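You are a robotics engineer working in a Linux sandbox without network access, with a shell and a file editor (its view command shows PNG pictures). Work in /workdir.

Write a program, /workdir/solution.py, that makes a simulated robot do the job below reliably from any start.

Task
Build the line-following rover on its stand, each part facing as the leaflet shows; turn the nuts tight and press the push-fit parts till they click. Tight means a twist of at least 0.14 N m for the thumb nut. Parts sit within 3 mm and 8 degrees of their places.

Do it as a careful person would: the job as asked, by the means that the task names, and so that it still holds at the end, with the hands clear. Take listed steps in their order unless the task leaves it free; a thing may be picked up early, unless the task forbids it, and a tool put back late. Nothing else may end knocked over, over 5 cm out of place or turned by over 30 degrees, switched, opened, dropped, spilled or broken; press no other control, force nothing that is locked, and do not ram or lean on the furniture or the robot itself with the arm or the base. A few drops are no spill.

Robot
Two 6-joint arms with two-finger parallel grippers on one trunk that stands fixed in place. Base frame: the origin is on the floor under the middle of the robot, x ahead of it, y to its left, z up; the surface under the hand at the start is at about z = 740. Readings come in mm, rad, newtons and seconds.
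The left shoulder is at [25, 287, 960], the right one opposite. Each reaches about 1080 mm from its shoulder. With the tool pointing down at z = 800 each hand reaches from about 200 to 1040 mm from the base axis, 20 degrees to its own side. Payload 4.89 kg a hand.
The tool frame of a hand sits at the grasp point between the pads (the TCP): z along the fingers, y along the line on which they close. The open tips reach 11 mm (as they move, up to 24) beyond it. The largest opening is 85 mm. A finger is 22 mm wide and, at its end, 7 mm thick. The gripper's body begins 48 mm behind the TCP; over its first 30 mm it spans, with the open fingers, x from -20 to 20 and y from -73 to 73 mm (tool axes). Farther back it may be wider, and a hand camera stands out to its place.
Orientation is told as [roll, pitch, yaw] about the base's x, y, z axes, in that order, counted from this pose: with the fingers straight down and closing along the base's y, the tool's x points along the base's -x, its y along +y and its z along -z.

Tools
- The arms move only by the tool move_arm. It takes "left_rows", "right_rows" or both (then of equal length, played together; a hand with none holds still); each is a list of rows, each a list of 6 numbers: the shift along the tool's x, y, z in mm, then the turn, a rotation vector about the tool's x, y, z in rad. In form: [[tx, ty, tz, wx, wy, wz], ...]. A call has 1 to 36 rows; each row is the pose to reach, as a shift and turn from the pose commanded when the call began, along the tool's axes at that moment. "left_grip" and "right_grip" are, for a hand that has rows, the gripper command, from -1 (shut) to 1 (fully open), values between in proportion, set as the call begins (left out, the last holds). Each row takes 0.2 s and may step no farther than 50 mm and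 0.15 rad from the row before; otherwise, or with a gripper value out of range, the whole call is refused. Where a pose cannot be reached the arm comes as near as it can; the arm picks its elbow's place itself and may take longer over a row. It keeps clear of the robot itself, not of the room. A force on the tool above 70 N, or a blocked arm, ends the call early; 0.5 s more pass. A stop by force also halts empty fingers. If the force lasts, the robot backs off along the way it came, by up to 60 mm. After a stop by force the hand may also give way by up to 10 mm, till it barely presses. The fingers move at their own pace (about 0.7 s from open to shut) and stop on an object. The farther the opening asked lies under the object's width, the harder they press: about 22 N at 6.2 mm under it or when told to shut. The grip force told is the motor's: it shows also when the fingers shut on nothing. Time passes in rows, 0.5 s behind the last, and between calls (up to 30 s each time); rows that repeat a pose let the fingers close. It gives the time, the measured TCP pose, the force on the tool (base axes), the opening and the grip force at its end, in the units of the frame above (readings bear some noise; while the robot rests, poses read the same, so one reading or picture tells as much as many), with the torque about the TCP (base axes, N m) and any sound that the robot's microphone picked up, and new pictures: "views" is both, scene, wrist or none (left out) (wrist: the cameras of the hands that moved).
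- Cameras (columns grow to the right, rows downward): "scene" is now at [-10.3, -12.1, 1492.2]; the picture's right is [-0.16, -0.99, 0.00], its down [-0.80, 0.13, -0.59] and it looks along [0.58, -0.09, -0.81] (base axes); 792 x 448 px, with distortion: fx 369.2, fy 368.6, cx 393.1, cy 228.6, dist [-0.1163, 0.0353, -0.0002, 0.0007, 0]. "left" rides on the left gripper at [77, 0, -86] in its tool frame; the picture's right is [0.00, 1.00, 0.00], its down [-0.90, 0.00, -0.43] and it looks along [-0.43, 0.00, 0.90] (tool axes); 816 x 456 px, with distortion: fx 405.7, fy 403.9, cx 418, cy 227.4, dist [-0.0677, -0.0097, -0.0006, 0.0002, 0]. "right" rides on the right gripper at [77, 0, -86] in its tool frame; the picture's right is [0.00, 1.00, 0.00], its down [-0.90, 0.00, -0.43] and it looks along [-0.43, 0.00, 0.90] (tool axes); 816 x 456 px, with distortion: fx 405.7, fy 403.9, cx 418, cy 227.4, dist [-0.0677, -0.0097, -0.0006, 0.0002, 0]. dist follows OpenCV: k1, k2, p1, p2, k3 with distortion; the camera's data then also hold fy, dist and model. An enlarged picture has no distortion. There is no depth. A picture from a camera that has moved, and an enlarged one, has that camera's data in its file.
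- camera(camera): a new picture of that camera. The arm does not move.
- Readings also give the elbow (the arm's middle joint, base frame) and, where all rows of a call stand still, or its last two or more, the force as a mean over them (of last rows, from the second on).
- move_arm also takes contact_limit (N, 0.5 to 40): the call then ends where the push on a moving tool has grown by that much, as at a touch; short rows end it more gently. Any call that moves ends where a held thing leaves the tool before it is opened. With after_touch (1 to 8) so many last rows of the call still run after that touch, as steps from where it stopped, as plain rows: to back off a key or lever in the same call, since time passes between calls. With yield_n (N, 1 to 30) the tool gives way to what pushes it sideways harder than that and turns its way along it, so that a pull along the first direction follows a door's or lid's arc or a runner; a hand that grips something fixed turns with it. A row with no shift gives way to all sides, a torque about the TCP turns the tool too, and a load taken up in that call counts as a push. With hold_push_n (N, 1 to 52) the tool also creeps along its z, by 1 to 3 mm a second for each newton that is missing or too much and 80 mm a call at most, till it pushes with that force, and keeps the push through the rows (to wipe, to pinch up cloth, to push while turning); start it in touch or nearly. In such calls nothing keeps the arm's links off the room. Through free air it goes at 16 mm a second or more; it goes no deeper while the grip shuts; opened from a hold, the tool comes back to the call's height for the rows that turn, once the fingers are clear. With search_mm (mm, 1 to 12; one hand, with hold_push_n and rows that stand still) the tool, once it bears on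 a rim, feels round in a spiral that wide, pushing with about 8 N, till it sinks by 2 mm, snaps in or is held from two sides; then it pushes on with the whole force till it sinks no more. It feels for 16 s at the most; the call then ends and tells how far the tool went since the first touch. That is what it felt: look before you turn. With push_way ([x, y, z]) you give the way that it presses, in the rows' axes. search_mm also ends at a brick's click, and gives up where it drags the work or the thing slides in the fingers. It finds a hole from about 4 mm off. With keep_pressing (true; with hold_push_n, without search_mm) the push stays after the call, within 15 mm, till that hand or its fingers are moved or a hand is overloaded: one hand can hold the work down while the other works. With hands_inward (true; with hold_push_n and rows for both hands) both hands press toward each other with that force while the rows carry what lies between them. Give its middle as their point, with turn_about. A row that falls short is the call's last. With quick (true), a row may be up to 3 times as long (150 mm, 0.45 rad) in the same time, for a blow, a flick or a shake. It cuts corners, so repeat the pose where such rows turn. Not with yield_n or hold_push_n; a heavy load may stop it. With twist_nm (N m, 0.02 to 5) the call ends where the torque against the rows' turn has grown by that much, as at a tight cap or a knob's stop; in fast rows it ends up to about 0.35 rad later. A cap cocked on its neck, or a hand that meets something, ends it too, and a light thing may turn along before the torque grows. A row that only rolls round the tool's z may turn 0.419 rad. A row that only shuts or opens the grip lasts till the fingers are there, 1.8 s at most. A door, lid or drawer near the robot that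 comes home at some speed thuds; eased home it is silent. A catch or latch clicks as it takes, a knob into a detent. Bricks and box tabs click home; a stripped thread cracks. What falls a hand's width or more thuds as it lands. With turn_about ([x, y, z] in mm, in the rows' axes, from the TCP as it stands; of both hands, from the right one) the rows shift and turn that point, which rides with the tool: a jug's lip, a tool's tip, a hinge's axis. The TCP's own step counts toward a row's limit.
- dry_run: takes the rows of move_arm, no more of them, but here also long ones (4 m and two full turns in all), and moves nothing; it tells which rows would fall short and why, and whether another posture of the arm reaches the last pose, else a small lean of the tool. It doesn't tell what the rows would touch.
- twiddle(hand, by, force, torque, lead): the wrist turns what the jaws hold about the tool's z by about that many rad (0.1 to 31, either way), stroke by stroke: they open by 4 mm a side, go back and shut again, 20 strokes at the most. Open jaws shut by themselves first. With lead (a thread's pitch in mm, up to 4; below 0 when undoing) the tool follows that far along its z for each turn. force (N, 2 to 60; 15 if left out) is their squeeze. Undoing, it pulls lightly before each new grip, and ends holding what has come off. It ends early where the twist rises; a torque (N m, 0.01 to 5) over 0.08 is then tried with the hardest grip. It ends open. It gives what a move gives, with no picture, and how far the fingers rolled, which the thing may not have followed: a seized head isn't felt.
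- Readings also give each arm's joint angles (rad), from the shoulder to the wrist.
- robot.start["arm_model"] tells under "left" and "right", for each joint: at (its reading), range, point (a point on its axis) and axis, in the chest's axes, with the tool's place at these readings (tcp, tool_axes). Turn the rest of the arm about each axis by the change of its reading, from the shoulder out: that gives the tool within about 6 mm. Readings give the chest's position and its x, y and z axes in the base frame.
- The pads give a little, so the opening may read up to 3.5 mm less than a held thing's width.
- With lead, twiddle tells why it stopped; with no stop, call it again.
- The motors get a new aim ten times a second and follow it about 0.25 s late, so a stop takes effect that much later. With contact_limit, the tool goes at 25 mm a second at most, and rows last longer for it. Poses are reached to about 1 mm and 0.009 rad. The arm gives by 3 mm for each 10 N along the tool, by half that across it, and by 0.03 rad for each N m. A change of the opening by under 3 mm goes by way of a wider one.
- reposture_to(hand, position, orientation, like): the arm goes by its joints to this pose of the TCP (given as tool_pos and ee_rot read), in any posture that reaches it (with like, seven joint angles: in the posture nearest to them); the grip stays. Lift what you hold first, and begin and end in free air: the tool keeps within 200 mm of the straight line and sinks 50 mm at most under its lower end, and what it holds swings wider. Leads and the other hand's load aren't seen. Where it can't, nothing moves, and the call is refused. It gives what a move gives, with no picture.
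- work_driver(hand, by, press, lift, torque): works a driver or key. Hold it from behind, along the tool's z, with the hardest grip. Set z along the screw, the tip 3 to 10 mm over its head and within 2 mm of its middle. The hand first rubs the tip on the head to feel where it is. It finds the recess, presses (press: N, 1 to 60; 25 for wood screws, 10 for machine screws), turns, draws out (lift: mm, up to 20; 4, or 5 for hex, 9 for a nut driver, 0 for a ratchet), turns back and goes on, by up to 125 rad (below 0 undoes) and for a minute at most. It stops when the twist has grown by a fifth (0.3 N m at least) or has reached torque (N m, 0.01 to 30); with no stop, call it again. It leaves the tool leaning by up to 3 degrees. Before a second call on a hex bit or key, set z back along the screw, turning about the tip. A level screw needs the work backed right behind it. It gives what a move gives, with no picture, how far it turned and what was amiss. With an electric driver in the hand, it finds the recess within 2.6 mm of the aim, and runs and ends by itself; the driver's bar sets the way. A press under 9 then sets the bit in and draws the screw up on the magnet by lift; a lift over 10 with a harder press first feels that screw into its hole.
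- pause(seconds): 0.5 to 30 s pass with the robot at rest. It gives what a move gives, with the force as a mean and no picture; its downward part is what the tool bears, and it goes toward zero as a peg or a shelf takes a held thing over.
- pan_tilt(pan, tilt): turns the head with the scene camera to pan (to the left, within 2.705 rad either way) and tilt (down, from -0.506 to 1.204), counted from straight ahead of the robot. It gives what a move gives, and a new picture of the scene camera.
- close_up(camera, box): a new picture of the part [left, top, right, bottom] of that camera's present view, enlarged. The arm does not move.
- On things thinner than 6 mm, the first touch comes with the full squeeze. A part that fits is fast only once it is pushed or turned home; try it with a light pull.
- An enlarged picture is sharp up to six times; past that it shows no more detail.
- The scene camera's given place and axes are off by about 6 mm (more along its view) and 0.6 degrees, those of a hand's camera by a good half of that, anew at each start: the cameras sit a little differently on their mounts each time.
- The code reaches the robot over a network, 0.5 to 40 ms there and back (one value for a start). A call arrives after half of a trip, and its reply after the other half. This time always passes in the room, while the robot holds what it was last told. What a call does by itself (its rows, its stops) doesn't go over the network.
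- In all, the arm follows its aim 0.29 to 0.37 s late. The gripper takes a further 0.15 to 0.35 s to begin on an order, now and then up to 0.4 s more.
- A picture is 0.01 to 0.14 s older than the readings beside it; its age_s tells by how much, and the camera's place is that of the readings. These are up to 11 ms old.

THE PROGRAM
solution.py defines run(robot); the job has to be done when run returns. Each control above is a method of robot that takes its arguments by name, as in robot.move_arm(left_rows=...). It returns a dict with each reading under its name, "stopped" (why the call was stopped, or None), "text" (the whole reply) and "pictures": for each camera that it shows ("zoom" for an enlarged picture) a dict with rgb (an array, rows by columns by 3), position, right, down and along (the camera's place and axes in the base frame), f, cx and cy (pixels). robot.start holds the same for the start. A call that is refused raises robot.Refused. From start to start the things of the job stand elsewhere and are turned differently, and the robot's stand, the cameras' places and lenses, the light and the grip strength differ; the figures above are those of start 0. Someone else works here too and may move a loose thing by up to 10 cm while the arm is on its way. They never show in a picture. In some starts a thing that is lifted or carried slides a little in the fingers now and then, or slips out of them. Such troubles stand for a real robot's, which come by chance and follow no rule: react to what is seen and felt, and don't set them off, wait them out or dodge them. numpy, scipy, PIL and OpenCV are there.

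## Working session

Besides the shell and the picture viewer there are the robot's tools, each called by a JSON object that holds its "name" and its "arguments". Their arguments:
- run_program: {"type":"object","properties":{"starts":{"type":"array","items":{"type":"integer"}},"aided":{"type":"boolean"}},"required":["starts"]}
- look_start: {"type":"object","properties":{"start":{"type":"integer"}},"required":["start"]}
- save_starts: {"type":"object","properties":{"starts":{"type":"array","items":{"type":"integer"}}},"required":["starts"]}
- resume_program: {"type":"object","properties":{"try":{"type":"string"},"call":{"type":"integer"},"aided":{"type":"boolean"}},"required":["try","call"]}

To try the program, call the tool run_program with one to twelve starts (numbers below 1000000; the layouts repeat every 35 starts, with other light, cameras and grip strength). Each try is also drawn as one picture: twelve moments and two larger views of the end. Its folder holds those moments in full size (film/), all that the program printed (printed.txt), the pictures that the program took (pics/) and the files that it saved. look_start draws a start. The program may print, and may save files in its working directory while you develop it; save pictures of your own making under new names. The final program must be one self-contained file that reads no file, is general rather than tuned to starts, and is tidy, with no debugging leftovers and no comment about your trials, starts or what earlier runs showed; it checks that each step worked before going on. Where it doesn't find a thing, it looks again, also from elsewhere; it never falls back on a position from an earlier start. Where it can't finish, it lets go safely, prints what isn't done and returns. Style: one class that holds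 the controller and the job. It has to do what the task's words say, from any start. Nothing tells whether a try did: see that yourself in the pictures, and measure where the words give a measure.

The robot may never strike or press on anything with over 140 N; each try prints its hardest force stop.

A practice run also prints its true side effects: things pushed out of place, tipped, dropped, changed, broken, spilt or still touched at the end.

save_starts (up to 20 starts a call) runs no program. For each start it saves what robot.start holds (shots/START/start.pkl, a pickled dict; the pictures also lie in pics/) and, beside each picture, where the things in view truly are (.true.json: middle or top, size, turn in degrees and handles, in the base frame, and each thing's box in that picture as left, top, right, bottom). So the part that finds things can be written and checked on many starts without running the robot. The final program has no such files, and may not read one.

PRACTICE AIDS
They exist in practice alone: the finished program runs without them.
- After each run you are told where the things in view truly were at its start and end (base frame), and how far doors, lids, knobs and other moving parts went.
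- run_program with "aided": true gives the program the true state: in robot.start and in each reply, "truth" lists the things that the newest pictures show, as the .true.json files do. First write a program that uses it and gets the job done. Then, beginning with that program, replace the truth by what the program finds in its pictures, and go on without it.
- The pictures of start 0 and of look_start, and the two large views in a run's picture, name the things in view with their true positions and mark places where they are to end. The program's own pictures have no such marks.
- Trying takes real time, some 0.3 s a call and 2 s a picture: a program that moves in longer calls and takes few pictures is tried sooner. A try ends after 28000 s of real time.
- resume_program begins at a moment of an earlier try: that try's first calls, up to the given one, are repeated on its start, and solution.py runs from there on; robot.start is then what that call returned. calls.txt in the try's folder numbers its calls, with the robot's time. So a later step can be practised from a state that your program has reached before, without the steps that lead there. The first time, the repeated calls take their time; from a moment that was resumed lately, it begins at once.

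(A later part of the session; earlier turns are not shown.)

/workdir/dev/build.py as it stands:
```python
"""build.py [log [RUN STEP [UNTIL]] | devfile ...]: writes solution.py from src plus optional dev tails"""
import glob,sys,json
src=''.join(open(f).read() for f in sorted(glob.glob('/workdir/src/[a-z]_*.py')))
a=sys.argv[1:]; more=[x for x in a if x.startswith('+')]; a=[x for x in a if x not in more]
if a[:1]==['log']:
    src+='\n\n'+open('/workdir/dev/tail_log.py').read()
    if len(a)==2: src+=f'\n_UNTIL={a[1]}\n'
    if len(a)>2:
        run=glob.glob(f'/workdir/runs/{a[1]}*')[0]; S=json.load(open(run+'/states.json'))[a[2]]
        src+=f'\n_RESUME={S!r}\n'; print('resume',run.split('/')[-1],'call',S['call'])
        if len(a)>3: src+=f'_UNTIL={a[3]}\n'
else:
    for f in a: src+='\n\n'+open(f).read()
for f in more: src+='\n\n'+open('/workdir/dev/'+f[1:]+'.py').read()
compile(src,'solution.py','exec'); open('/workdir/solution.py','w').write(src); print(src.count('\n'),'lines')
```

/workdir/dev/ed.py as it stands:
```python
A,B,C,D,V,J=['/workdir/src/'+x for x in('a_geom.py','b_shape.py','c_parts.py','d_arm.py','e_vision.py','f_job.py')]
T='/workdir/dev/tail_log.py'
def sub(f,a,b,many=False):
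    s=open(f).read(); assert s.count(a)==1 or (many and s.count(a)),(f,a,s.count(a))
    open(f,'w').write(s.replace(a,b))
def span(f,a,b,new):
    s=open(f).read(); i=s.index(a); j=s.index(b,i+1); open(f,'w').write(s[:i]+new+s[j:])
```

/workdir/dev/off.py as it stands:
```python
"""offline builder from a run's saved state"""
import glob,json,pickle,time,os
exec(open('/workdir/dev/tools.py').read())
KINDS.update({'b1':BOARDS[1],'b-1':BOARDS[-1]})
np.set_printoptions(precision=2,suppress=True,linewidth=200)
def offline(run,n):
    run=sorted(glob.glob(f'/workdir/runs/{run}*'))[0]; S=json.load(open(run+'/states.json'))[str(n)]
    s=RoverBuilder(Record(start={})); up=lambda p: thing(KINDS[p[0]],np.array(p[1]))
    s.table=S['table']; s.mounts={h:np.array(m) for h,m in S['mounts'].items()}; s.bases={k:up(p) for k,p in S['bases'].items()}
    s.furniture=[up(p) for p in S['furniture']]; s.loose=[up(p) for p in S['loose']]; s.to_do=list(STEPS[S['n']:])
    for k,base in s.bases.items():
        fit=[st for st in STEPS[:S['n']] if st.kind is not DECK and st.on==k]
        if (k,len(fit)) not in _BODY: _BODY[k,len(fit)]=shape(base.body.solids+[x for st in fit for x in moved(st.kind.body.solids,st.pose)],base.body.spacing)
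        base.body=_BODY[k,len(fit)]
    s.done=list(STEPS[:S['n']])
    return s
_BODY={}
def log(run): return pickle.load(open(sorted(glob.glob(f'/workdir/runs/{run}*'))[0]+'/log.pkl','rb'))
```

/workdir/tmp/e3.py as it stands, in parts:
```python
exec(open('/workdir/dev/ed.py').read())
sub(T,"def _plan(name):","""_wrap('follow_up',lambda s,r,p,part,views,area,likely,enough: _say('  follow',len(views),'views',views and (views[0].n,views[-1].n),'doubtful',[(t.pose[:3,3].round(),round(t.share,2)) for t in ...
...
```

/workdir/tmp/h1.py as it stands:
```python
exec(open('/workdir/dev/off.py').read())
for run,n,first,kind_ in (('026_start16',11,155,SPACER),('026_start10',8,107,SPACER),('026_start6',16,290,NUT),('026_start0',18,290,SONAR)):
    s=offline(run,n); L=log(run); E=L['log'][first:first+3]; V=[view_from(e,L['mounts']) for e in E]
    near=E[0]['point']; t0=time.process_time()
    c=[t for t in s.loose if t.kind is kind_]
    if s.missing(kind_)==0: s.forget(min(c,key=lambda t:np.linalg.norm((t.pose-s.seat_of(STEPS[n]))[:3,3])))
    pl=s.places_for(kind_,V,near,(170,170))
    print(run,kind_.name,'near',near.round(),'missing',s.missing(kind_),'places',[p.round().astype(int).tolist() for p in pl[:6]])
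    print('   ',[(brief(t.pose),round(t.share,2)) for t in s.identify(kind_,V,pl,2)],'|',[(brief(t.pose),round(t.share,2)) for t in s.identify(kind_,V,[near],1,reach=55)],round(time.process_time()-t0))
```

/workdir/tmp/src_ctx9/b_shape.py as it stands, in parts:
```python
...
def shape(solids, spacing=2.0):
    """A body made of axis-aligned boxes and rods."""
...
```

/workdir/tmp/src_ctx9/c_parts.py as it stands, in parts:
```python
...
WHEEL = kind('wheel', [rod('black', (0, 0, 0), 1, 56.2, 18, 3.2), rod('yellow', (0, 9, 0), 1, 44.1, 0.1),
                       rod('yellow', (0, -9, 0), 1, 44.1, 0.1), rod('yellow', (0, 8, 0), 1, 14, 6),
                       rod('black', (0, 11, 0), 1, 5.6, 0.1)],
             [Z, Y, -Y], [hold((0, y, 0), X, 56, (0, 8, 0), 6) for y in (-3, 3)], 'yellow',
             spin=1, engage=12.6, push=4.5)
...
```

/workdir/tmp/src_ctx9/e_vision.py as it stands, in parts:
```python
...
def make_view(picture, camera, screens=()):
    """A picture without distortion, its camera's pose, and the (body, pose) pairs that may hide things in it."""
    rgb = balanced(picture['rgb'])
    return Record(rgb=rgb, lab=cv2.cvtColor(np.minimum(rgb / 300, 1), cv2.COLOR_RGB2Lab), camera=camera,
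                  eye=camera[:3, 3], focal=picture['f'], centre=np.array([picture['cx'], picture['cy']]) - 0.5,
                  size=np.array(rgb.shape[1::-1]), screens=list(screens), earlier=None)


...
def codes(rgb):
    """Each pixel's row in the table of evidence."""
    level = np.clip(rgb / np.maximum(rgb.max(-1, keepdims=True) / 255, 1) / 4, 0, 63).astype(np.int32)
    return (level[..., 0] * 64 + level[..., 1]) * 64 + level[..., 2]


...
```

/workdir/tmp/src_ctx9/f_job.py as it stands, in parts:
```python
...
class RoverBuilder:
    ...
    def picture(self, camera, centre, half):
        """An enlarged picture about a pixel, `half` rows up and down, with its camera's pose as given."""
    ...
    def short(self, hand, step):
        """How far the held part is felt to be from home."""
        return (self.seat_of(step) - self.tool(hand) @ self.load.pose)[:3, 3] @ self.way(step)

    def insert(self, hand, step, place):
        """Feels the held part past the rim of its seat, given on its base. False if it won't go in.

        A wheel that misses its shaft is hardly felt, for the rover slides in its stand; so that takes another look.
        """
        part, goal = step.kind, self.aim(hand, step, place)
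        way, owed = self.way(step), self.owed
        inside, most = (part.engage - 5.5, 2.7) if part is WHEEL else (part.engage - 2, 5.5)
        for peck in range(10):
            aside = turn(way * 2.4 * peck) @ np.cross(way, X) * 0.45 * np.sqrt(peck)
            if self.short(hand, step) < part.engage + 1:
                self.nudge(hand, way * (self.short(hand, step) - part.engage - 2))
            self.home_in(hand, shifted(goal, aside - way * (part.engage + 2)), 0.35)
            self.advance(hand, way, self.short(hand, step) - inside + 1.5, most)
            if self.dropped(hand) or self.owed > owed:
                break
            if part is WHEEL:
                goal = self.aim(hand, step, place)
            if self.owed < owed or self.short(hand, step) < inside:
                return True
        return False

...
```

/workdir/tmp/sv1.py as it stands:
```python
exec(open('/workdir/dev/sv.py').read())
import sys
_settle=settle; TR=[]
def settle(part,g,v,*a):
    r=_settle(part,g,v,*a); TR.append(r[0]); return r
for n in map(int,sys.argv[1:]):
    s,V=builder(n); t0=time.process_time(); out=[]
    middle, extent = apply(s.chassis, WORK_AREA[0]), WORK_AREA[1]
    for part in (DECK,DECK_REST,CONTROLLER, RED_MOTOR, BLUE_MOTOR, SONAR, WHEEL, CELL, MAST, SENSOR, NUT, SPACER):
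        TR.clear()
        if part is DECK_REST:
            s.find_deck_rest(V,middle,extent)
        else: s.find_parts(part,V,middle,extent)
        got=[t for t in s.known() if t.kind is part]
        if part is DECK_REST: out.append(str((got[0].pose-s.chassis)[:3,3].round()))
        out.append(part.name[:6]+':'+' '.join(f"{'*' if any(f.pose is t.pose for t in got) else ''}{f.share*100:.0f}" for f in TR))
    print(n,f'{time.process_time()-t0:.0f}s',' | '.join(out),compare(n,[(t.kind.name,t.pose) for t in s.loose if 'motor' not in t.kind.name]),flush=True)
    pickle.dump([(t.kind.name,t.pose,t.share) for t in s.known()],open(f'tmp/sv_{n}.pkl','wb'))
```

{"name": "run_program", "arguments": {"starts": [3], "aided": true}}

```text
start 3: the program ran to its end; ended at 902 s after 434 calls; force stops 0; side effects: none; picture: runs/027_start3/film.png
truly, at the start (base frame, mm): long spacer middle [840.0, 514.0, 755.0], turned -66.0 degrees; long spacer middle [586.0, 173.0, 755.0], turned -90.0 degrees; long spacer middle [566.0, 506.0, 755.0], turned 109.0 degrees; long spacer middle [577.0, 306.0, 763.0], turned 3.0 degrees; top deck middle [998.0, 359.0, 755.0], turned 43.0 degrees; gear motor middle [560.0, 129.0, 751.0], turned 103.0 degrees; rover wheel middle [740.0, 295.0, 776.0], turned -178.0 degrees; line sensor middle [889.0, 518.0, 750.0], turned -20.0 degrees; gear motor middle [562.0, -95.0, 757.0], turned -69.0 degrees; rover wheel middle [740.0, -15.0, 776.0], turned -175.0 degrees; line sensor middle [843.0, -213.0, 750.0], turned -27.0 degrees; battery cell middle [869.0, 351.0, 749.0], turned 143.0 degrees; battery cell middle [585.0, 448.0, 757.0], turned 15.0 degrees; thumb nut middle [548.0, -177.0, 746.0], turned -9.0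 degrees; thumb nut middle [833.0, 16.0, 746.0], turned -108.0 degrees; thumb nut middle [590.0, 13.0, 754.0], turned 83.0 degrees
truly, at the end (base frame, mm): long spacer middle [840.0, 514.0, 755.0], turned -66.0 degrees; long spacer middle [586.0, 173.0, 755.0], turned -90.0 degrees; long spacer middle [566.0, 506.0, 755.0], turned 109.0 degrees; long spacer middle [577.0, 306.0, 763.0], turned 3.0 degrees; top deck middle [998.0, 359.0, 755.0], turned 43.0 degrees; gear motor middle [801.0, 184.0, 783.0], turned -90.0 degrees; rover wheel middle [813.0, 211.0, 783.0], turned 1.0 degrees; line sensor middle [889.0, 518.0, 750.0], turned -20.0 degrees; gear motor middle [802.0, 98.0, 783.0], turned -89.0 degrees; rover wheel middle [814.0, 72.0, 783.0], turned 2.0 degrees; line sensor middle [843.0, -213.0, 750.0], turned -27.0 degrees; battery cell middle [869.0, 351.0, 749.0], turned 143.0 degrees; battery cell middle [585.0, 448.0, 757.0], turned 15.0 degrees; thumb nut middle [548.0, -177.0, 746.0], turned -9.0 degrees; thumb nut middle [833.0, 16.0, 746.0], turned -108.0 degrees; thumb nut middle [590.0, 13.0, 754.0], turned 83.0 degrees
Not done: cell, cell, line sensor, line sensor, spacer, spacer, spacer, spacer, deck, thumb nut, thumb nut, thumb nut, thumb nut, controller, sonar, mast
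real 714 s; {'HUNT': 1, 'PROD': 4}
```

```bash
cd /workdir && cut -c1-260 runs/027_start3/trace.txt
```

```text
[ 173s c72] chassis [734.9 140.  771.9] z[-0. -0.  1.] x[ 1. -0. -0.] [('left', array([-5.4 ,  1.68,  3.85, -0.1 , -0.13,  0.24])), ('right', array([ 2.43,  2.19, -1.41,  0.03, -0.2 , -0.02]))] missing {} weak []
[ 235s c118]  album 22 30
[ 235s c118] forgot [ 547.56 -176.8   746.87]
[ 247s c126]   places [[781, 263, 752], [788, 511, 752], [581, 263, 752], [901, 221, 752], [693, 261, 752]]
[ 301s c133]  locate thumb nut False [785.7 262.2 743.8] z[-0.04 -0.99  0.16] x[-0.04  0.17  0.99] moved [9.59 1.41] views [55, 56, 57] share -0.13 TRUE rover wheel d[-46  33  32] tilt 90
[ 315s c140]  locate thumb nut False [785.3 508.  749. ] z[-0.01  1.    0.08] x[-0.22 -0.08  0.97] moved [4.93 1.49] views [58, 59, 60] share -0.3 TRUE long spacer d[55  6  6] tilt 0
[ 315s c140]   follow 3 views (52, 54) doubtful [] missing 1
[ 372s c186]   places [[1191, -324, 752], [1006, -219, 752], [1098, 501, 752], [768, -57, 752], [646, 156, 752]]
[ 398s c192]  locate thumb nut False [1192.5 -318.7  747.1] z[0.51 0.25 0.82] x[-0.85 -0.02  0.53] moved [7.54 0.6 ] views [83, 84, 85] share -0.68 TRUE line sensor d[-349  106    3] tilt 0
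[ 409s c198]  locate thumb nut False [ 992.7 -200.9  750.8] z[-0.42  0.89  0.16] x[-0.3  -0.31  0.9 ] moved [22.47  1.41] views [86, 87, 88] share -0.67 TRUE line sensor d[-150  -12   -1] tilt 0
[ 409s c198]   follow 22 views (61, 82) doubtful [] missing 1
[ 471s c245]   places [[405, 463, 752], [551, -174, 752], [581, 261, 752], [786, 18, 752], [948, 313, 752]]
[ 482s c250]  locate thumb nut True [ 548.1 -176.9  746.3] z[ 0.01 -0.    1.  ] x[ 0.99 -0.1  -0.01] moved [1.11 0.07] views [111, 112] share 0.51 TRUE thumb nut d[0 0 0] tilt 0
[ 482s c250]   follow 22 views (89, 110) doubtful [] missing 0
[ 482s c250]  HUNT thumb nut [734.95 390.01 771.93] missing 0 [('[ 548.1 -176.9  746.3] z[ 0.01 -0.    1.  ] x[ 0.99 -0.1  -0.01]', np.float64(0.51), 'TRUE thumb nut d[0 0 0] tilt 0')]
[ 482s c250] == 0 red motor
[ 495s c256]  locate red motor True [559.2 129.2 750.9] z[-0. -0.  1.] x[-0.97 -0.23 -0.  ] moved [0.32 0.01] views [113, 114] share 0.56 TRUE gear motor d[1 0 0] tilt 0
[ 497s c256]  plan  left w 21.6 open 34.6 cost 0.0 take z [ 0.  0. -1.] goal [794.5 183.  805.2] z[ 0.  0. -1.] x[-1.  0. -0.] spare 271
[ 506s c266]  take w 20.7 [ 0.07  0.   -0.35  0.15 -0.3  -0.4 ] view 115
[ 513s c270]  aim held [ 0.59  0.02 -1.22  0.01 -0.27  0.24] base [ 0.01  0.03  0.4   0.   -0.06 -0.05] view 116
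[ 518s c276]    adv 5.5 [ 1.  -0.   7.2] 1.7:-0 [0.1 1.1 1.7] F [-0.9, -0.4, -0.1] w 20.7
[ 519s c277]    adv 22 [0.1 1.1 1.7] 0.4:-2(-1,-2,-0)!snap!touch [0.  0.8 0.4] F [-0.5, -1.8, -1.9] w 20.7
[ 523s c281]  seated view 117 [ 0.24 -0.1   0.28 -0.41 -0.33  0.15] share 0.64 owed 0 base [-0.01  0.67  0.02 -0.03  0.1   0.18]
[ 523s c281] mem 495
[ 523s c281] == 1 blue motor
[ 535s c287]  locate blue motor True [561.8 -94.8 756. ] z[-0.19  0.01  0.98] x[0.91 0.37 0.17] moved [0.85 0.01] views [118, 119] share 0.66 TRUE gear motor d[0 0 1] tilt 11
[ 537s c287]  plan  left w 21.6 open 34.6 cost 0.0 take z [ 0.19 -0.01 -0.98] goal [794.6  97.8 805.6] z[-0. -0. -1.] x[-1. -0.  0.] spare 204
[ 550s c297]  take w 20.7 [-0.11  0.   -0.26 -0.04 -0.24 -0.16] view 120
[ 556s c301]  aim held [ 0.68 -0.01 -1.   -0.   -0.34  0.19] base [ 0.53 -0.06  0.07 -0.03 -0.01 -0.07] view 121
[ 561s c307]    adv 5.5 [-0.2  0.4  6. ] 2.7:-1 [-0.2 -0.5  2.7] F [-0.5, 0.4, -0.7] w 20.7
[ 565s c311]    adv 22 [-0.2 -0.5  2.7] 1.4:-0!touch 1.3:2 0.3:3(-1,2,-0)!snap 0.3:1 [-0.4 -0.5  0.3] F [0.3, -0.2, 0.8] w 20.7
[ 568s c315]  seated view 122 [ 0.21  0.07  0.27 -0.03 -0.29  0.34] share 0.61 owed 0 base [-0.1  -0.5   0.25  0.06  0.06 -0.01]
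[ 568s c315] == 2 wheel
[ 576s c319]  locate wheel True [739.7 295.7 775.5] z[0.1  0.01 0.99] x[-0.99  0.    0.1 ] moved [3.02 3.11] views [123, 124] share 0.69 TRUE rover wheel d[ 0 -1  1] tilt 90
[ 578s c319]  plan  left w 56 open 69 cost 0.0 take z [-0.   -0.01 -1.  ] goal [814.3 213.4 797.3] z[-0.  0. -1.] x[ 0. -1. -0.] spare 236
[ 579s c319]  PROD wheel ('left', '[814.3 237.1 803.6] z[-0.   -0.3  -0.96] x[ 0.   -0.96  0.3 ]') share 0.69
[ 590s c329]  take w 54.8 [ 0.26  0.    0.52  0.11  0.1  -0.15] view 125
[ 594s c332]  aim held [-0.35 -0.03  0.24  0.    0.09 -0.01] base [ 0.34  0.02  0.02  0.    0.   -0.05] view 126
[ 600s c338]    adv 2.7 [ 0.2 14.5 -0.2] 4.7:-0 [ 0.3  4.7 -0.6] F [0.2, -0.2, -0.8] w 54.8
[ 601s c339]  aim held [-0.11 -0.02  0.06 -0.   -0.16  0.05] base [-0.03 -0.41  0.04 -0.13 -0.02  0.12] view 127
[ 602s c340]    adv 4.5 [ 0.5  4.9 -0.5] 3.1:0(-1,-0,-2) [ 0.2  3.1 -0. ] F [-1.0, 0.3, -1.9] w 54.8
[ 606s c344]  PROD wheel ('left', '[814.5 236.8 803.1] z[-0.   -0.3  -0.95] x[ 0.   -0.95  0.3 ]') share 0.77
[ 612s c350]    adv 4.5 [-0.7 16.   0.5] -0.6:1!touch -0.3:1 -0.8:2 -1.7:1!snap [-0.4 -1.7  0.3] F [0.6, 0.6, -0.5] w 0.0
[ 620s c357]  seated view 130 [ 0.08  0.51  0.3   0.49 -0.01  0.21] share 0.71 owed 0 base [-0.18 -0.6  -0.53  0.01 -0.04 -1.01]
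[ 621s c357] == 3 wheel
[ 633s c363]  locate wheel True [740.  -16.4 775.2] z[-0.27  0.01  0.96] x[0.96 0.01 0.27] moved [0.76 0.02] views [131, 132] share 0.65 TRUE rover wheel d[0 1 1] tilt 90
[ 634s c363]  plan  left w 56 open 69 cost 0.0 take z [ 0.   -0.01 -1.  ] goal [813.   64.7 796.9] z[-0. -0. -1.] x[ 0.02  1.   -0.  ] spare 117
[ 634s c363]  PROD wheel ('right', '[812.5  41.  803.3] z[ 0.    0.29 -0.96] x[-0.02 -0.96 -0.29]') share 0.65
[ 648s c376]  take w 54.7 [-0.01  0.    0.65 -0.12  0.12 -0.18] view 133
[ 653s c379]  aim held [ 0.21 -0.03  0.    0.    0.46  0.08] base [ 0.3   0.18  0.29  0.02 -0.08  0.07] view 134
[ 664s c391]    adv 2.7 [ -1.  -15.9   0.4] 9.1:1!touch 9.5:1(0,-0,-2) 8.8:2 8.7:2(1,-0,-1) 6.4:2(2,-0,-1) 6.7:-1 5.7:1(1,-0,-2) [ 0.  -5.7 -0. ] F [0.7, -1.4, -2.2] w 54.7
[ 665s c392]  aim held [-0.08  0.01  0.02 -0.   -0.19  0.03] base [-0.84  1.4   0.13  0.08 -0.03  0.79] view 135
[ 675s c403]    adv 2.7 [ -0.2 -13.8   0.5] 11.0:-0(1,-0,-1)!touch 11.2:0 10.7:2(1,-0,-2) 10.6:3(2,-0,-2) 10.4:1(1,-0,-2) [  0.1 -10.4  -0.2] F [0.1, 0.3, -1.8] w 54.7
[ 676s c404]  aim held [ 0.05  0.01 -0.02 -0.    0.06 -0.02] base [ 0.08 -0.21  0.07  0.08 -0.01 -0.01] view 136
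[ 683s c411]    adv 2.7 [  0.8 -15.8  -0.2] 4.9:0 [ 0.5 -4.9 -0.6] F [-0.4, -0.3, -0.4] w 54.7
[ 685s c412]  aim held [-0.21  0.02  0.09 -0.   -0.29 -0.1 ] base [ 0.39 -0.88  0.09  0.14 -0.01 -0.31] view 137
[ 686s c413]    adv 4.5 [ 0.5 -3.7 -0.6] 2.8:0 [ 0.3 -2.8 -0.3] F [-1.1, 0.0, -2.7] w 54.7
[ 690s c417]  PROD wheel ('right', '[813.4  42.2 803.3] z[ 0.    0.3  -0.95] x[-0.01 -0.95 -0.3 ]') share 0.79
[ 698s c423]    adv 4.5 [ -0.9 -16.2  -1.5] -1.4:0!snap!touch [-0.2  1.4 -0.6] F [0.7, -0.4, 0.6] w 0.0
[ 710s c432]  seated view 140 [ 0.12 -0.42  0.56 -0.59 -0.01  0.78] share 0.75 owed 0 base [-0.58  1.01 -0.55 -0.11  0.11  0.79]
[ 714s c434] cpu {'travel': 8, 'picture': 3, 'look': 17, 'go_and_look': 22, 'calibrate': 12, 'sweep': 10, 'find_furniture': 3, 'places_for': 25, 'identify': 95, 'find_parts': 67, 'survey': 89, 'fill_album': 4, 'locate': 35, 'follow_up': 73, 'hunt': 82, 'plan_s
```

```bash
cd /workdir && cat > tmp/e4.py <<'EOF'
exec(open('/workdir/dev/ed.py').read())
sub(V,'''    return Record(rgb=rgb, lab=cv2.cvtColor(np.minimum(rgb / 300, 1), cv2.COLOR_RGB2Lab), camera=camera,
                  eye=camera[:3, 3], focal=picture['f'], centre=np.array([picture['cx'], picture['cy']]) - 0.5,
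                  size=np.array(rgb.shape[1::-1]), screens=list(screens), earlier=None)
''','''    return Record(rgb=(rgb / np.maximum(rgb.max(2, keepdims=True) / 255, 1)).astype(np.uint8),
                  lab=cv2.cvtColor(np.minimum(rgb / 300, 1), cv2.COLOR_RGB2Lab), camera=camera, eye=camera[:3, 3],
                  focal=picture['f'], centre=np.array([picture['cx'], picture['cy']]) - 0.5,
                  size=np.array(rgb.shape[1::-1]), screens=list(screens), earlier=None)
''')
sub(V,"level = np.clip(rgb / np.maximum(rgb.max(-1, keepdims=True) / 255, 1) / 4, 0, 63).astype(np.int32)","level = (rgb // 4).astype(np.int32)")
sub(J,"inside, most = (part.engage - 5.5, 2.7) if part is WHEEL else (part.engage - 2, 5.5)","depth, enough, most = (7, 4, 2.7) if part is WHEEL else (3.5, 2, 5.5)")
sub(J,"self.short(hand, step) - inside + 1.5, most)","self.short(hand, step) - part.engage + depth, most)")
sub(J,"self.short(hand, step) < inside:","self.short(hand, step) < part.engage - enough:")
EOF
python tmp/e4.py; grep -n "\.rgb" src/*.py | cut -c1-170; python tmp/h1.py; python tmp/sv1.py 2 | cut -c1-400
```

```text
src/e_vision.py:160:    code = codes(sample(view.rgb, grid))
src/e_vision.py:219:        pixels, shown = sample(view.rgb, project(view, points)[None])[0], seen(view, points)
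src/e_vision.py:236:    lab, rgb = (sample(cv2.GaussianBlur(image, (0, 0), blur), pixels) for image in (view.lab, view.rgb))
src/e_vision.py:326:    light = sample(view.rgb, project(view, points))[..., :2].mean(2)
src/e_vision.py:353:    evidence = EVIDENCE[codes(view.rgb), part.colour]
src/e_vision.py:391:    wood = cv2.blur(EVIDENCE[codes(sample(view.rgb, project(view, grid))), COLOUR['wood']], (22, 26))
src/f_job.py:347:            view.rgb, view.lab = None, view.lab.round().astype(np.int8)
026_start16 spacer near [723. -40. 750.] missing 1 places [[569, 59, 752], [584, -179, 752], [709, 26, 752], [776, 61, 752], [599, 9, 772], [781, -201, 772]]
    [('[713.   24.8 744.9] z[-1.    0.01  0.01] x[ 0.01 -0.    1.  ]', np.float64(0.28))] | [] 17
026_start10 spacer near [581.  34. 750.] missing 1 places [[510, -136, 752], [690, 114, 752], [482, 109, 752], [537, -136, 752], [687, -133, 752], [557, -111, 772]]
    [] | [] 13
026_start6 thumb nut near [586.  -6. 750.] missing 1 places [[432, 60, 752], [637, 65, 752], [512, -176, 752], [567, 95, 752], [454, -163, 752], [724, 110, 752]]
    [('[ 498.4 -185.2  763.6] z[-0.94 -0.28 -0.2 ] x[-0.17 -0.13  0.98]', np.float64(0.33))] | [('[580.8   8.8 755.3] z[ 0.01  1.   -0.04] x[-0.02  0.04  1.  ]', np.float64(0.64))] 28
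026_start0 sonar near [534.  -9. 750.] missing 1 places [[600, 2, 752], [552, 5, 813], [535, 30, 826], [517, 2, 799], [487, -35, 752], [485, -63, 752]]
    [('[533.7   1.4 833.5] z[-0.    0.55  0.83] x[ 1.   -0.01  0.01]', np.float64(0.57))] | [] 44
2 108s deck:*83 | [226. 180. -25.] | deck r: | contro:*73 | red mo:-24 -26 *65 | blue m:8 *68 | sonar:*72 | wheel:*69 *78 | cell:*79 *73 | mast:*62 | line s:*79 *75 | thumb :*68 *37 *75 *48 -15 2 -3 -4 | spacer:6 -3 -3 *51 -1 -1 *50 7 *59 9 2 *38 ['thumb nut@[ 551. -321.  747.] d=73', 'spacer@[ 891. -243.  751.] d=541']
```

```bash
cd /workdir && python dev/build.py log && rm -rf tmp/src_ctx9 && cp -r src tmp/src_ctx9
```

```text
2161 lines
```

{"name": "run_program", "arguments": {"starts": [20,21,22,23,24,25,26,27,28,29]}}

```text
start 20: the program ran to its end; ended at 2307 s after 957 calls; force stops 0; side effects: none; picture: runs/028_start20/film.png
truly, at the start (base frame, mm): long spacer middle [603.0, 344.0, 763.0], turned -50.0 degrees; long spacer middle [687.0, 242.0, 763.0], turned -123.0 degrees; long spacer middle [506.0, 380.0, 755.0], turned 11.0 degrees; long spacer middle [454.0, 336.0, 755.0], turned 49.0 degrees; top deck middle [824.0, 163.0, 760.0], turned -170.0 degrees; gear motor middle [713.0, 143.0, 755.0], turned -157.0 degrees; rover wheel middle [640.0, 145.0, 776.0], turned -175.0 degrees; line sensor middle [813.0, 261.0, 750.0], turned 47.0 degrees; gear motor middle [481.0, -178.0, 759.0], turned 23.0 degrees; rover wheel middle [640.0, -165.0, 776.0], turned -176.0 degrees; line sensor middle [542.0, -314.0, 758.0], turned -86.0 degrees; battery cell middle [459.0, -23.0, 749.0], turned -96.0 degrees; battery cell middle [738.0, 331.0, 749.0], turned -148.0 degrees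; thumb nut middle [616.0, -224.0, 754.0], turned -177.0 degrees; thumb nut middle [436.0, -270.0, 746.0], turned 158.0 degrees; thumb nut middle [498.0, -273.0, 754.0], turned 85.0 degrees
truly, at the end (base frame, mm): long spacer middle [581.0, -54.0, 787.0], turned -128.0 degrees; long spacer middle [582.0, 33.0, 787.0], turned 16.0 degrees; long spacer middle [658.0, -59.0, 787.0], turned 47.0 degrees; top deck middle [619.0, -11.0, 810.0], turned -90.0 degrees; gear motor middle [702.0, 32.0, 783.0], turned -91.0 degrees; rover wheel middle [714.0, 59.0, 783.0], turned 179.0 degrees; line sensor middle [552.0, -36.0, 782.0], turned 90.0 degrees; gear motor middle [702.0, -54.0, 783.0], turned -90.0 degrees; rover wheel middle [714.0, -80.0, 783.0], turned 1.0 degrees; line sensor middle [552.0, 16.0, 782.0], turned -90.0 degrees; battery cell middle [628.0, -28.0, 783.0], turned -90.0 degrees; thumb nut middle [582.0, 34.0, 812.0], turned -95.0 degrees; thumb nut middle [658.0, 38.0, 812.0], turned 168.0 degrees; thumb nut middle [582.0, -54.0, 812.0], turned 12.0 degrees; thumb nut middle [658.0, -60.0, 812.0], turned -30.0 degrees; control module middle [639.0, -11.0, 816.0], turned -90.0 degrees
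The rover is built.
real 2612 s; {'RELAY': 1, 'PROD': 5}

start 21: the program ran to its end; ended at 2373 s after 962 calls; force stops 0; side effects: none; picture: runs/028_start21/film.png
truly, at the start (base frame, mm): long spacer middle [607.0, 243.0, 763.0], turned 179.0 degrees; long spacer middle [764.0, 53.0, 755.0], turned -31.0 degrees; long spacer middle [574.0, 316.0, 763.0], turned 56.0 degrees; long spacer middle [685.0, 120.0, 763.0], turned -151.0 degrees; top deck middle [824.0, 151.0, 760.0], turned -23.0 degrees; gear motor middle [528.0, 116.0, 759.0], turned 34.0 degrees; rover wheel middle [647.0, 148.0, 776.0], turned -171.0 degrees; line sensor middle [466.0, 324.0, 758.0], turned -158.0 degrees; gear motor middle [489.0, -111.0, 751.0], turned 100.0 degrees; rover wheel middle [640.0, -165.0, 776.0], turned -177.0 degrees; line sensor middle [476.0, 30.0, 750.0], turned 86.0 degrees; battery cell middle [801.0, 343.0, 749.0], turned 32.0 degrees; battery cell middle [588.0, 353.0, 757.0], turned 94.0 degrees; thumb nut middle [609.0, -249.0, 754.0], turned -47.0 degrees; thumb nut middle [435.0, -208.0, 746.0], turned -13.0 degrees; thumb nut middle [676.0, -102.0, 746.0], turned -99.0 degrees
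truly, at the end (base frame, mm): long spacer middle [657.0, 38.0, 787.0], turned 174.0 degrees; long spacer middle [581.0, -55.0, 787.0], turned -116.0 degrees; long spacer middle [657.0, -60.0, 787.0], turned 111.0 degrees; long spacer middle [581.0, 33.0, 787.0], turned -112.0 degrees; top deck middle [620.0, -11.0, 810.0], turned -90.0 degrees; gear motor middle [701.0, 32.0, 783.0], turned -90.0 degrees; rover wheel middle [713.0, 59.0, 783.0], turned 180.0 degrees; line sensor middle [551.0, -37.0, 782.0], turned -90.0 degrees; gear motor middle [701.0, -54.0, 783.0], turned -90.0 degrees; rover wheel middle [713.0, -80.0, 783.0], turned 179.0 degrees; line sensor middle [551.0, 15.0, 782.0], turned 90.0 degrees; battery cell middle [627.0, -28.0, 783.0], turned -102.0 degrees; battery cell middle [627.0, 6.0, 784.0], turned -90.0 degrees; thumb nut middle [581.0, -55.0, 812.0], turned -147.0 degrees; thumb nut middle [657.0, 38.0, 812.0], turned 12.0 degrees; thumb nut middle [581.0, 33.0, 812.0], turned 157.0 degrees
The rover is built.
real 2703 s; {'RELAY': 1, 'PROD': 4}

start 22: the program ran to its end; ended at 2657 s after 1027 calls; force stops 0; side effects: none; picture: runs/028_start22/film.png
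truly, at the start (base frame, mm): long spacer middle [533.0, 472.0, 763.0], turned 9.0 degrees; long spacer middle [442.0, 272.0, 763.0], turned -171.0 degrees; long spacer middle [449.0, 460.0, 763.0], turned -100.0 degrees; long spacer middle [682.0, 241.0, 755.0], turned -94.0 degrees; top deck middle [758.0, 387.0, 760.0], turned -9.0 degrees; gear motor middle [387.0, 346.0, 751.0], turned 162.0 degrees; rover wheel middle [590.0, 295.0, 776.0], turned -173.0 degrees; line sensor middle [596.0, 426.0, 758.0], turned 103.0 degrees; gear motor middle [655.0, -100.0, 757.0], turned 138.0 degrees; rover wheel middle [590.0, -15.0, 776.0], turned -175.0 degrees; line sensor middle [403.0, 202.0, 750.0], turned -33.0 degrees; battery cell middle [697.0, 502.0, 749.0], turned -67.0 degrees; battery cell middle [633.0, 367.0, 757.0], turned -3.0 degrees; thumb nut middle [427.0, -50.0, 754.0], turned -105.0 degrees; thumb nut middle [428.0, 136.0, 746.0], turned 171.0 degrees; thumb nut middle [658.0, -159.0, 750.0], turned -85.0 degrees
truly, at the end (base frame, mm): long spacer middle [607.0, 190.0, 787.0], turned -90.0 degrees; long spacer middle [532.0, 183.0, 787.0], turned -66.0 degrees; long spacer middle [609.0, 91.0, 787.0], turned 176.0 degrees; long spacer middle [533.0, 95.0, 787.0], turned 112.0 degrees; top deck middle [570.0, 140.0, 810.0], turned -89.0 degrees; gear motor middle [652.0, 184.0, 783.0], turned -89.0 degrees; rover wheel middle [663.0, 211.0, 783.0], turned -179.0 degrees; line sensor middle [503.0, 113.0, 782.0], turned -89.0 degrees; gear motor middle [653.0, 98.0, 783.0], turned -89.0 degrees; rover wheel middle [665.0, 72.0, 783.0], turned 1.0 degrees; line sensor middle [502.0, 165.0, 782.0], turned -90.0 degrees; battery cell middle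 [578.0, 123.0, 783.0], turned -89.0 degrees; battery cell middle [578.0, 157.0, 783.0], turned -89.0 degrees; thumb nut middle [607.0, 189.0, 812.0], turned -20.0 degrees; thumb nut middle [532.0, 183.0, 812.0], turned -156.0 degrees; thumb nut middle [609.0, 91.0, 812.0], turned -110.0 degrees
The rover is built.
real 2878 s; {'FAILED': 1, 'HUNT': 1, 'LOST': 1, 'RELAY': 3, 'PROD': 5}

start 23: the program ran to its end; ended at 2393 s after 1009 calls; force stops 0; side effects: none; picture: runs/028_start23/film.png
truly, at the start (base frame, mm): long spacer middle [844.0, 114.0, 763.0], turned -128.0 degrees; long spacer middle [923.0, 7.0, 755.0], turned 0.0 degrees; long spacer middle [918.0, 72.0, 755.0], turned -116.0 degrees; long spacer middle [736.0, 128.0, 763.0], turned 95.0 degrees; top deck middle [963.0, 312.0, 754.0], turned -46.0 degrees; gear motor middle [633.0, 60.0, 751.0], turned 116.0 degrees; rover wheel middle [790.0, 145.0, 776.0], turned -177.0 degrees; line sensor middle [856.0, 258.0, 754.0], turned 77.0 degrees; gear motor middle [795.0, -427.0, 751.0], turned -113.0 degrees; rover wheel middle [790.0, -165.0, 776.0], turned -177.0 degrees; line sensor middle [762.0, -100.0, 750.0], turned -37.0 degrees; battery cell middle [630.0, 322.0, 757.0], turned 52.0 degrees; battery cell middle [613.0, 380.0, 749.0], turned -89.0 degrees; thumb nut middle [928.0, -389.0, 746.0], turned -57.0 degrees; thumb nut middle [888.0, -305.0, 746.0], turned -150.0 degrees; thumb nut middle [884.0, -170.0, 746.0], turned 121.0 degrees
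truly, at the end (base frame, mm): long spacer middle [809.0, 39.0, 787.0], turned -156.0 degrees; long spacer middle [732.0, -55.0, 787.0], turned -106.0 degrees; long spacer middle [808.0, -59.0, 787.0], turned -126.0 degrees; long spacer middle [732.0, 33.0, 787.0], turned -129.0 degrees; top deck middle [771.0, -10.0, 810.0], turned -90.0 degrees; gear motor middle [852.0, 33.0, 783.0], turned -90.0 degrees; rover wheel middle [864.0, 59.0, 783.0], turned 1.0 degrees; line sensor middle [702.0, -37.0, 782.0], turned 89.0 degrees; gear motor middle [852.0, -53.0, 783.0], turned -90.0 degrees; rover wheel middle [864.0, -80.0, 783.0], turned 5.0 degrees; line sensor middle [702.0, 15.0, 782.0], turned -90.0 degrees; battery cell middle [778.0, 6.0, 783.0], turned -91.0 degrees; battery cell middle [778.0, -28.0, 784.0], turned -89.0 degrees; thumb nut middle [808.0, -59.0, 812.0], turned 123.0 degrees; thumb nut middle [808.0, 39.0, 812.0], turned -131.0 degrees; thumb nut middle [732.0, 33.0, 812.0], turned -176.0 degrees
The rover is built.
real 2718 s; {'RELAY': 2, 'PROD': 4, 'AWKWARD': 1}

start 24: the program ran to its end; ended at 2732 s after 1036 calls; force stops 0; side effects: none; picture: runs/028_start24/film.png
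truly, at the start (base frame, mm): long spacer middle [789.0, 254.0, 755.0], turned 161.0 degrees; long spacer middle [546.0, 503.0, 763.0], turned 163.0 degrees; long spacer middle [513.0, 213.0, 755.0], turned 128.0 degrees; long spacer middle [654.0, 523.0, 763.0], turned 102.0 degrees; top deck middle [898.0, 322.0, 760.0], turned -161.0 degrees; gear motor middle [521.0, 134.0, 751.0], turned -151.0 degrees; rover wheel middle [685.0, 307.0, 776.0], turned -176.0 degrees; line sensor middle [792.0, 448.0, 750.0], turned 7.0 degrees; gear motor middle [895.0, -225.0, 751.0], turned -101.0 degrees; rover wheel middle [690.0, -15.0, 776.0], turned -174.0 degrees; line sensor middle [779.0, -169.0, 750.0], turned 79.0 degrees; battery cell middle [510.0, 364.0, 755.0], turned -93.0 degrees; battery cell middle [508.0, 445.0, 755.0], turned -102.0 degrees; thumb nut middle [491.0, -59.0, 746.0], turned 143.0 degrees; thumb nut middle [799.0, -38.0, 746.0], turned 102.0 degrees; thumb nut middle [670.0, 46.0, 746.0], turned -155.0 degrees
truly, at the end (base frame, mm): long spacer middle [632.0, 97.0, 787.0], turned -26.0 degrees; long spacer middle [707.0, 91.0, 787.0], turned 136.0 degrees; long spacer middle [632.0, 185.0, 787.0], turned 176.0 degrees; long spacer middle [708.0, 189.0, 787.0], turned 135.0 degrees; top deck middle [670.0, 140.0, 810.0], turned -91.0 degrees; gear motor middle [753.0, 182.0, 783.0], turned -91.0 degrees; rover wheel middle [765.0, 209.0, 783.0], turned 3.0 degrees; line sensor middle [602.0, 167.0, 782.0], turned 89.0 degrees; gear motor middle [752.0, 96.0, 783.0], turned -91.0 degrees; rover wheel middle [763.0, 70.0, 783.0], turned 0.0 degrees; line sensor middle [602.0, 115.0, 782.0], turned 89.0 degrees; battery cell middle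 [678.0, 157.0, 784.0], turned -91.0 degrees; battery cell middle [678.0, 123.0, 784.0], turned -91.0 degrees; thumb nut middle [707.0, 91.0, 812.0], turned 99.0 degrees; thumb nut middle [709.0, 189.0, 812.0], turned -172.0 degrees; thumb nut middle [633.0, 185.0, 812.0], turned 21.0 degrees
The rover is built.
real 2951 s; {'FAILED': 2, 'HUNT': 2, 'PROD': 4}

start 25: the program ran to its end; ended at 2356 s after 966 calls; force stops 0; side effects: none; picture: runs/028_start25/film.png
truly, at the start (base frame, mm): long spacer middle [825.0, 410.0, 755.0], turned -121.0 degrees; long spacer middle [580.0, 90.0, 755.0], turned -101.0 degrees; long spacer middle [549.0, 396.0, 755.0], turned -113.0 degrees; long spacer middle [738.0, 177.0, 755.0], turned -32.0 degrees; top deck middle [936.0, 287.0, 757.0], turned 101.0 degrees; gear motor middle [701.0, 448.0, 759.0], turned 90.0 degrees; rover wheel middle [740.0, 245.0, 776.0], turned -175.0 degrees; line sensor middle [699.0, 381.0, 758.0], turned -10.0 degrees; gear motor middle [621.0, -17.0, 757.0], turned -150.0 degrees; rover wheel middle [740.0, -65.0, 776.0], turned -175.0 degrees; line sensor middle [619.0, -339.0, 750.0], turned 58.0 degrees; battery cell middle [584.0, 320.0, 757.0], turned 134.0 degrees; battery cell middle [680.0, 312.0, 757.0], turned 27.0 degrees; thumb nut middle [687.0, -83.0, 754.0], turned 82.0 degrees; thumb nut middle [678.0, 5.0, 746.0], turned 169.0 degrees; thumb nut middle [793.0, -332.0, 746.0], turned -5.0 degrees
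truly, at the end (base frame, mm): long spacer middle [759.0, 139.0, 787.0], turned -56.0 degrees; long spacer middle [681.0, 47.0, 787.0], turned 167.0 degrees; long spacer middle [757.0, 40.0, 787.0], turned 164.0 degrees; long spacer middle [683.0, 135.0, 787.0], turned 129.0 degrees; top deck middle [720.0, 90.0, 810.0], turned -91.0 degrees; gear motor middle [803.0, 132.0, 783.0], turned -91.0 degrees; rover wheel middle [816.0, 158.0, 783.0], turned 178.0 degrees; line sensor middle [653.0, 118.0, 782.0], turned -92.0 degrees; gear motor middle [802.0, 46.0, 783.0], turned -91.0 degrees; rover wheel middle [813.0, 19.0, 783.0], turned 179.0 degrees; line sensor middle [652.0, 66.0, 782.0], turned 89.0 degrees; battery cell middle [728.0, 73.0, 784.0], turned -91.0 degrees; battery cell middle [729.0, 107.0, 784.0], turned -91.0 degrees; thumb nut middle [682.0, 47.0, 812.0], turned -98.0 degrees; thumb nut middle [683.0, 135.0, 812.0], turned -29.0 degrees; thumb nut middle [757.0, 41.0, 812.0], turned 168.0 degrees
The rover is built.
real 2718 s; {'PROD': 4}

start 26: the program ran to its end; ended at 2455 s after 1022 calls; force stops 0; side effects: none; picture: runs/028_start26/film.png
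truly, at the start (base frame, mm): long spacer middle [515.0, -98.0, 755.0], turned 178.0 degrees; long spacer middle [704.0, 111.0, 755.0], turned -82.0 degrees; long spacer middle [672.0, 285.0, 755.0], turned -87.0 degrees; long spacer middle [608.0, 256.0, 763.0], turned -106.0 degrees; top deck middle [832.0, 191.0, 757.0], turned -51.0 degrees; gear motor middle [751.0, 351.0, 751.0], turned 57.0 degrees; rover wheel middle [590.0, 145.0, 776.0], turned -176.0 degrees; line sensor middle [680.0, 352.0, 750.0], turned 71.0 degrees; gear motor middle [433.0, -212.0, 759.0], turned -46.0 degrees; rover wheel middle [590.0, -165.0, 776.0], turned -174.0 degrees; line sensor middle [699.0, -405.0, 750.0], turned 166.0 degrees; battery cell middle [613.0, 83.0, 749.0], turned 71.0 degrees; battery cell middle [542.0, 263.0, 757.0], turned 169.0 degrees; thumb nut middle [726.0, -342.0, 746.0], turned 79.0 degrees; thumb nut middle [463.0, -267.0, 754.0], turned -130.0 degrees; thumb nut middle [474.0, -462.0, 746.0], turned 83.0 degrees
truly, at the end (base frame, mm): long spacer middle [532.0, -53.0, 787.0], turned 167.0 degrees; long spacer middle [607.0, -58.0, 787.0], turned -86.0 degrees; long spacer middle [609.0, 39.0, 787.0], turned -71.0 degrees; top deck middle [570.0, -9.0, 810.0], turned -91.0 degrees; gear motor middle [653.0, 32.0, 783.0], turned -90.0 degrees; rover wheel middle [665.0, 59.0, 783.0], turned 179.0 degrees; line sensor middle [503.0, 18.0, 782.0], turned 89.0 degrees; gear motor middle [652.0, -54.0, 783.0], turned -91.0 degrees; rover wheel middle [663.0, -80.0, 783.0], turned 179.0 degrees; line sensor middle [502.0, -34.0, 782.0], turned -91.0 degrees; battery cell middle [578.0, 8.0, 783.0], turned -90.0 degrees; battery cell middle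 [578.0, -26.0, 784.0], turned -91.0 degrees; thumb nut middle [609.0, 39.0, 812.0], turned 86.0 degrees; thumb nut middle [533.0, 35.0, 812.0], turned -78.0 degrees; thumb nut middle [608.0, -59.0, 812.0], turned 62.0 degrees; thumb nut middle [532.0, -53.0, 812.0], turned 47.0 degrees
The rover is built.
real 2770 s; {'FAILED': 1, 'HUNT': 1, 'RELAY': 1, 'PROD': 4, 'ASIDE': 1}

start 27: the program ran to its end; ended at 2486 s after 967 calls; force stops 0; side effects: none; picture: runs/028_start27/film.png
truly, at the start (base frame, mm): long spacer middle [533.0, 129.0, 763.0], turned 79.0 degrees; long spacer middle [627.0, 290.0, 763.0], turned 29.0 degrees; long spacer middle [791.0, 249.0, 755.0], turned -27.0 degrees; long spacer middle [636.0, 135.0, 763.0], turned -86.0 degrees; top deck middle [881.0, 127.0, 757.0], turned -93.0 degrees; gear motor middle [525.0, 19.0, 751.0], turned -112.0 degrees; rover wheel middle [690.0, 95.0, 776.0], turned -173.0 degrees; line sensor middle [507.0, 311.0, 750.0], turned -82.0 degrees; gear motor middle [803.0, -176.0, 751.0], turned -95.0 degrees; rover wheel middle [690.0, -215.0, 776.0], turned -176.0 degrees; line sensor middle [506.0, -234.0, 750.0], turned 51.0 degrees; battery cell middle [773.0, 32.0, 749.0], turned -86.0 degrees; battery cell middle [897.0, 238.0, 749.0], turned 22.0 degrees; thumb nut middle [554.0, -388.0, 754.0], turned 94.0 degrees; thumb nut middle [569.0, -289.0, 754.0], turned 157.0 degrees; thumb nut middle [690.0, -164.0, 746.0], turned -15.0 degrees
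truly, at the end (base frame, mm): long spacer middle [632.0, -104.0, 787.0], turned -8.0 degrees; long spacer middle [707.0, -109.0, 787.0], turned 20.0 degrees; long spacer middle [709.0, -12.0, 787.0], turned -145.0 degrees; long spacer middle [633.0, -16.0, 787.0], turned 2.0 degrees; top deck middle [670.0, -60.0, 810.0], turned -91.0 degrees; gear motor middle [753.0, -18.0, 783.0], turned -90.0 degrees; rover wheel middle [765.0, 8.0, 783.0], turned 1.0 degrees; line sensor middle [602.0, -85.0, 782.0], turned -91.0 degrees; gear motor middle [752.0, -104.0, 783.0], turned -91.0 degrees; rover wheel middle [763.0, -131.0, 783.0], turned 0.0 degrees; line sensor middle [603.0, -33.0, 782.0], turned 89.0 degrees; battery cell middle [678.0, -43.0, 783.0], turned -92.0 degrees; battery cell middle [678.0, -77.0, 784.0], turned -91.0 degrees; thumb nut middle [707.0, -109.0, 812.0], turned 61.0 degrees; thumb nut middle [632.0, -103.0, 812.0], turned 53.0 degrees; thumb nut middle [633.0, -15.0, 812.0], turned -45.0 degrees
The rover is built.
real 2887 s; {'RELAY': 4, 'PROD': 4, 'AWKWARD': 2, 'ASIDE': 1}

start 28: the program ran to its end; ended at 2650 s after 994 calls; force stops 0; side effects: none; picture: runs/028_start28/film.png
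truly, at the start (base frame, mm): long spacer middle [663.0, 110.0, 763.0], turned -56.0 degrees; long spacer middle [518.0, -9.0, 755.0], turned 180.0 degrees; long spacer middle [769.0, 283.0, 755.0], turned 136.0 degrees; long spacer middle [782.0, 226.0, 755.0], turned 56.0 degrees; top deck middle [895.0, 144.0, 760.0], turned -63.0 degrees; gear motor middle [527.0, 34.0, 751.0], turned 109.0 degrees; rover wheel middle [690.0, 145.0, 776.0], turned -173.0 degrees; line sensor middle [610.0, 302.0, 758.0], turned -76.0 degrees; gear motor middle [609.0, -216.0, 759.0], turned -37.0 degrees; rover wheel middle [673.0, -171.0, 776.0], turned -174.0 degrees; line sensor middle [751.0, -182.0, 750.0], turned 91.0 degrees; battery cell middle [860.0, 331.0, 749.0], turned -119.0 degrees; battery cell middle [477.0, -96.0, 749.0], turned 19.0 degrees; thumb nut middle [768.0, -334.0, 746.0], turned -144.0 degrees; thumb nut middle [533.0, -222.0, 754.0], turned -95.0 degrees; thumb nut middle [675.0, -115.0, 746.0], turned -108.0 degrees
truly, at the end (base frame, mm): long spacer middle [633.0, 35.0, 787.0], turned 80.0 degrees; long spacer middle [631.0, -53.0, 787.0], turned 66.0 degrees; long spacer middle [707.0, -60.0, 787.0], turned 56.0 degrees; long spacer middle [709.0, 39.0, 787.0], turned 119.0 degrees; top deck middle [670.0, -11.0, 810.0], turned -91.0 degrees; gear motor middle [753.0, 31.0, 783.0], turned -91.0 degrees; rover wheel middle [765.0, 58.0, 783.0], turned 0.0 degrees; line sensor middle [602.0, -35.0, 782.0], turned -91.0 degrees; gear motor middle [752.0, -55.0, 783.0], turned -91.0 degrees; rover wheel middle [763.0, -81.0, 783.0], turned 0.0 degrees; line sensor middle [603.0, 17.0, 782.0], turned 89.0 degrees; battery cell middle [678.0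, -27.0, 783.0], turned -91.0 degrees; battery cell middle [679.0, 7.0, 784.0], turned -91.0 degrees; thumb nut middle [707.0, -60.0, 812.0], turned 3.0 degrees; thumb nut middle [709.0, 38.0, 812.0], turned -134.0 degrees; thumb nut middle [633.0, 35.0, 812.0], turned -87.0 degrees
The rover is built.
real 2937 s; {'HUNT': 1, 'RELAY': 2, 'PROD': 4}

start 29: the program ran to its end; ended at 4938 s after 1883 calls; force stops 0; side effects: none; picture: runs/028_start29/film.png
truly, at the start (base frame, mm): long spacer middle [554.0, -7.0, 755.0], turned 23.0 degrees; long spacer middle [710.0, 199.0, 763.0], turned -137.0 degrees; long spacer middle [808.0, 199.0, 755.0], turned 106.0 degrees; long spacer middle [692.0, 379.0, 755.0], turned -155.0 degrees; top deck middle [916.0, 308.0, 748.0], turned 180.0 degrees; gear motor middle [569.0, 313.0, 758.0], turned 123.0 degrees; rover wheel middle [740.0, 145.0, 776.0], turned -176.0 degrees; line sensor middle [878.0, 35.0, 750.0], turned 145.0 degrees; gear motor middle [593.0, -216.0, 759.0], turned 18.0 degrees; rover wheel middle [740.0, -165.0, 776.0], turned -173.0 degrees; line sensor middle [750.0, -437.0, 750.0], turned -91.0 degrees; battery cell middle [813.0, 449.0, 749.0], turned -90.0 degrees; battery cell middle [912.0, 123.0, 749.0], turned 94.0 degrees; thumb nut middle [595.0, -73.0, 746.0], turned -11.0 degrees; thumb nut middle [825.0, -184.0, 746.0], turned -139.0 degrees; thumb nut middle [835.0, -332.0, 746.0], turned -170.0 degrees
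truly, at the end (base frame, mm): long spacer middle [554.0, -7.0, 755.0], turned 23.0 degrees; long spacer middle [683.0, 35.0, 787.0], turned 25.0 degrees; long spacer middle [682.0, -54.0, 787.0], turned 72.0 degrees; long spacer middle [759.0, 38.0, 787.0], turned -178.0 degrees; top deck middle [720.0, -10.0, 810.0], turned -91.0 degrees; gear motor middle [803.0, 32.0, 783.0], turned -91.0 degrees; rover wheel middle [816.0, 58.0, 783.0], turned 7.0 degrees; line sensor middle [653.0, 17.0, 782.0], turned -91.0 degrees; gear motor middle [802.0, -54.0, 783.0], turned -91.0 degrees; rover wheel middle [813.0, -81.0, 783.0], turned 178.0 degrees; line sensor middle [652.0, -35.0, 782.0], turned -91.0 degrees; battery cell middle [729.0, 7.0, 784.0], turned -91.0 degrees; thumb nut middle [683.0, 35.0, 812.0], turned 175.0 degrees; thumb nut middle [682.0, -53.0, 812.0], turned 80.0 degrees; thumb nut middle [759.0, 39.0, 812.0], turned -23.0 degrees; thumb nut middle [757.0, -59.0, 812.0], turned 30.0 degrees
failed 11 spacer
The rover is built.
real 4737 s; {'FAILED': 2, 'HUNT': 6, 'PROD': 4}
```

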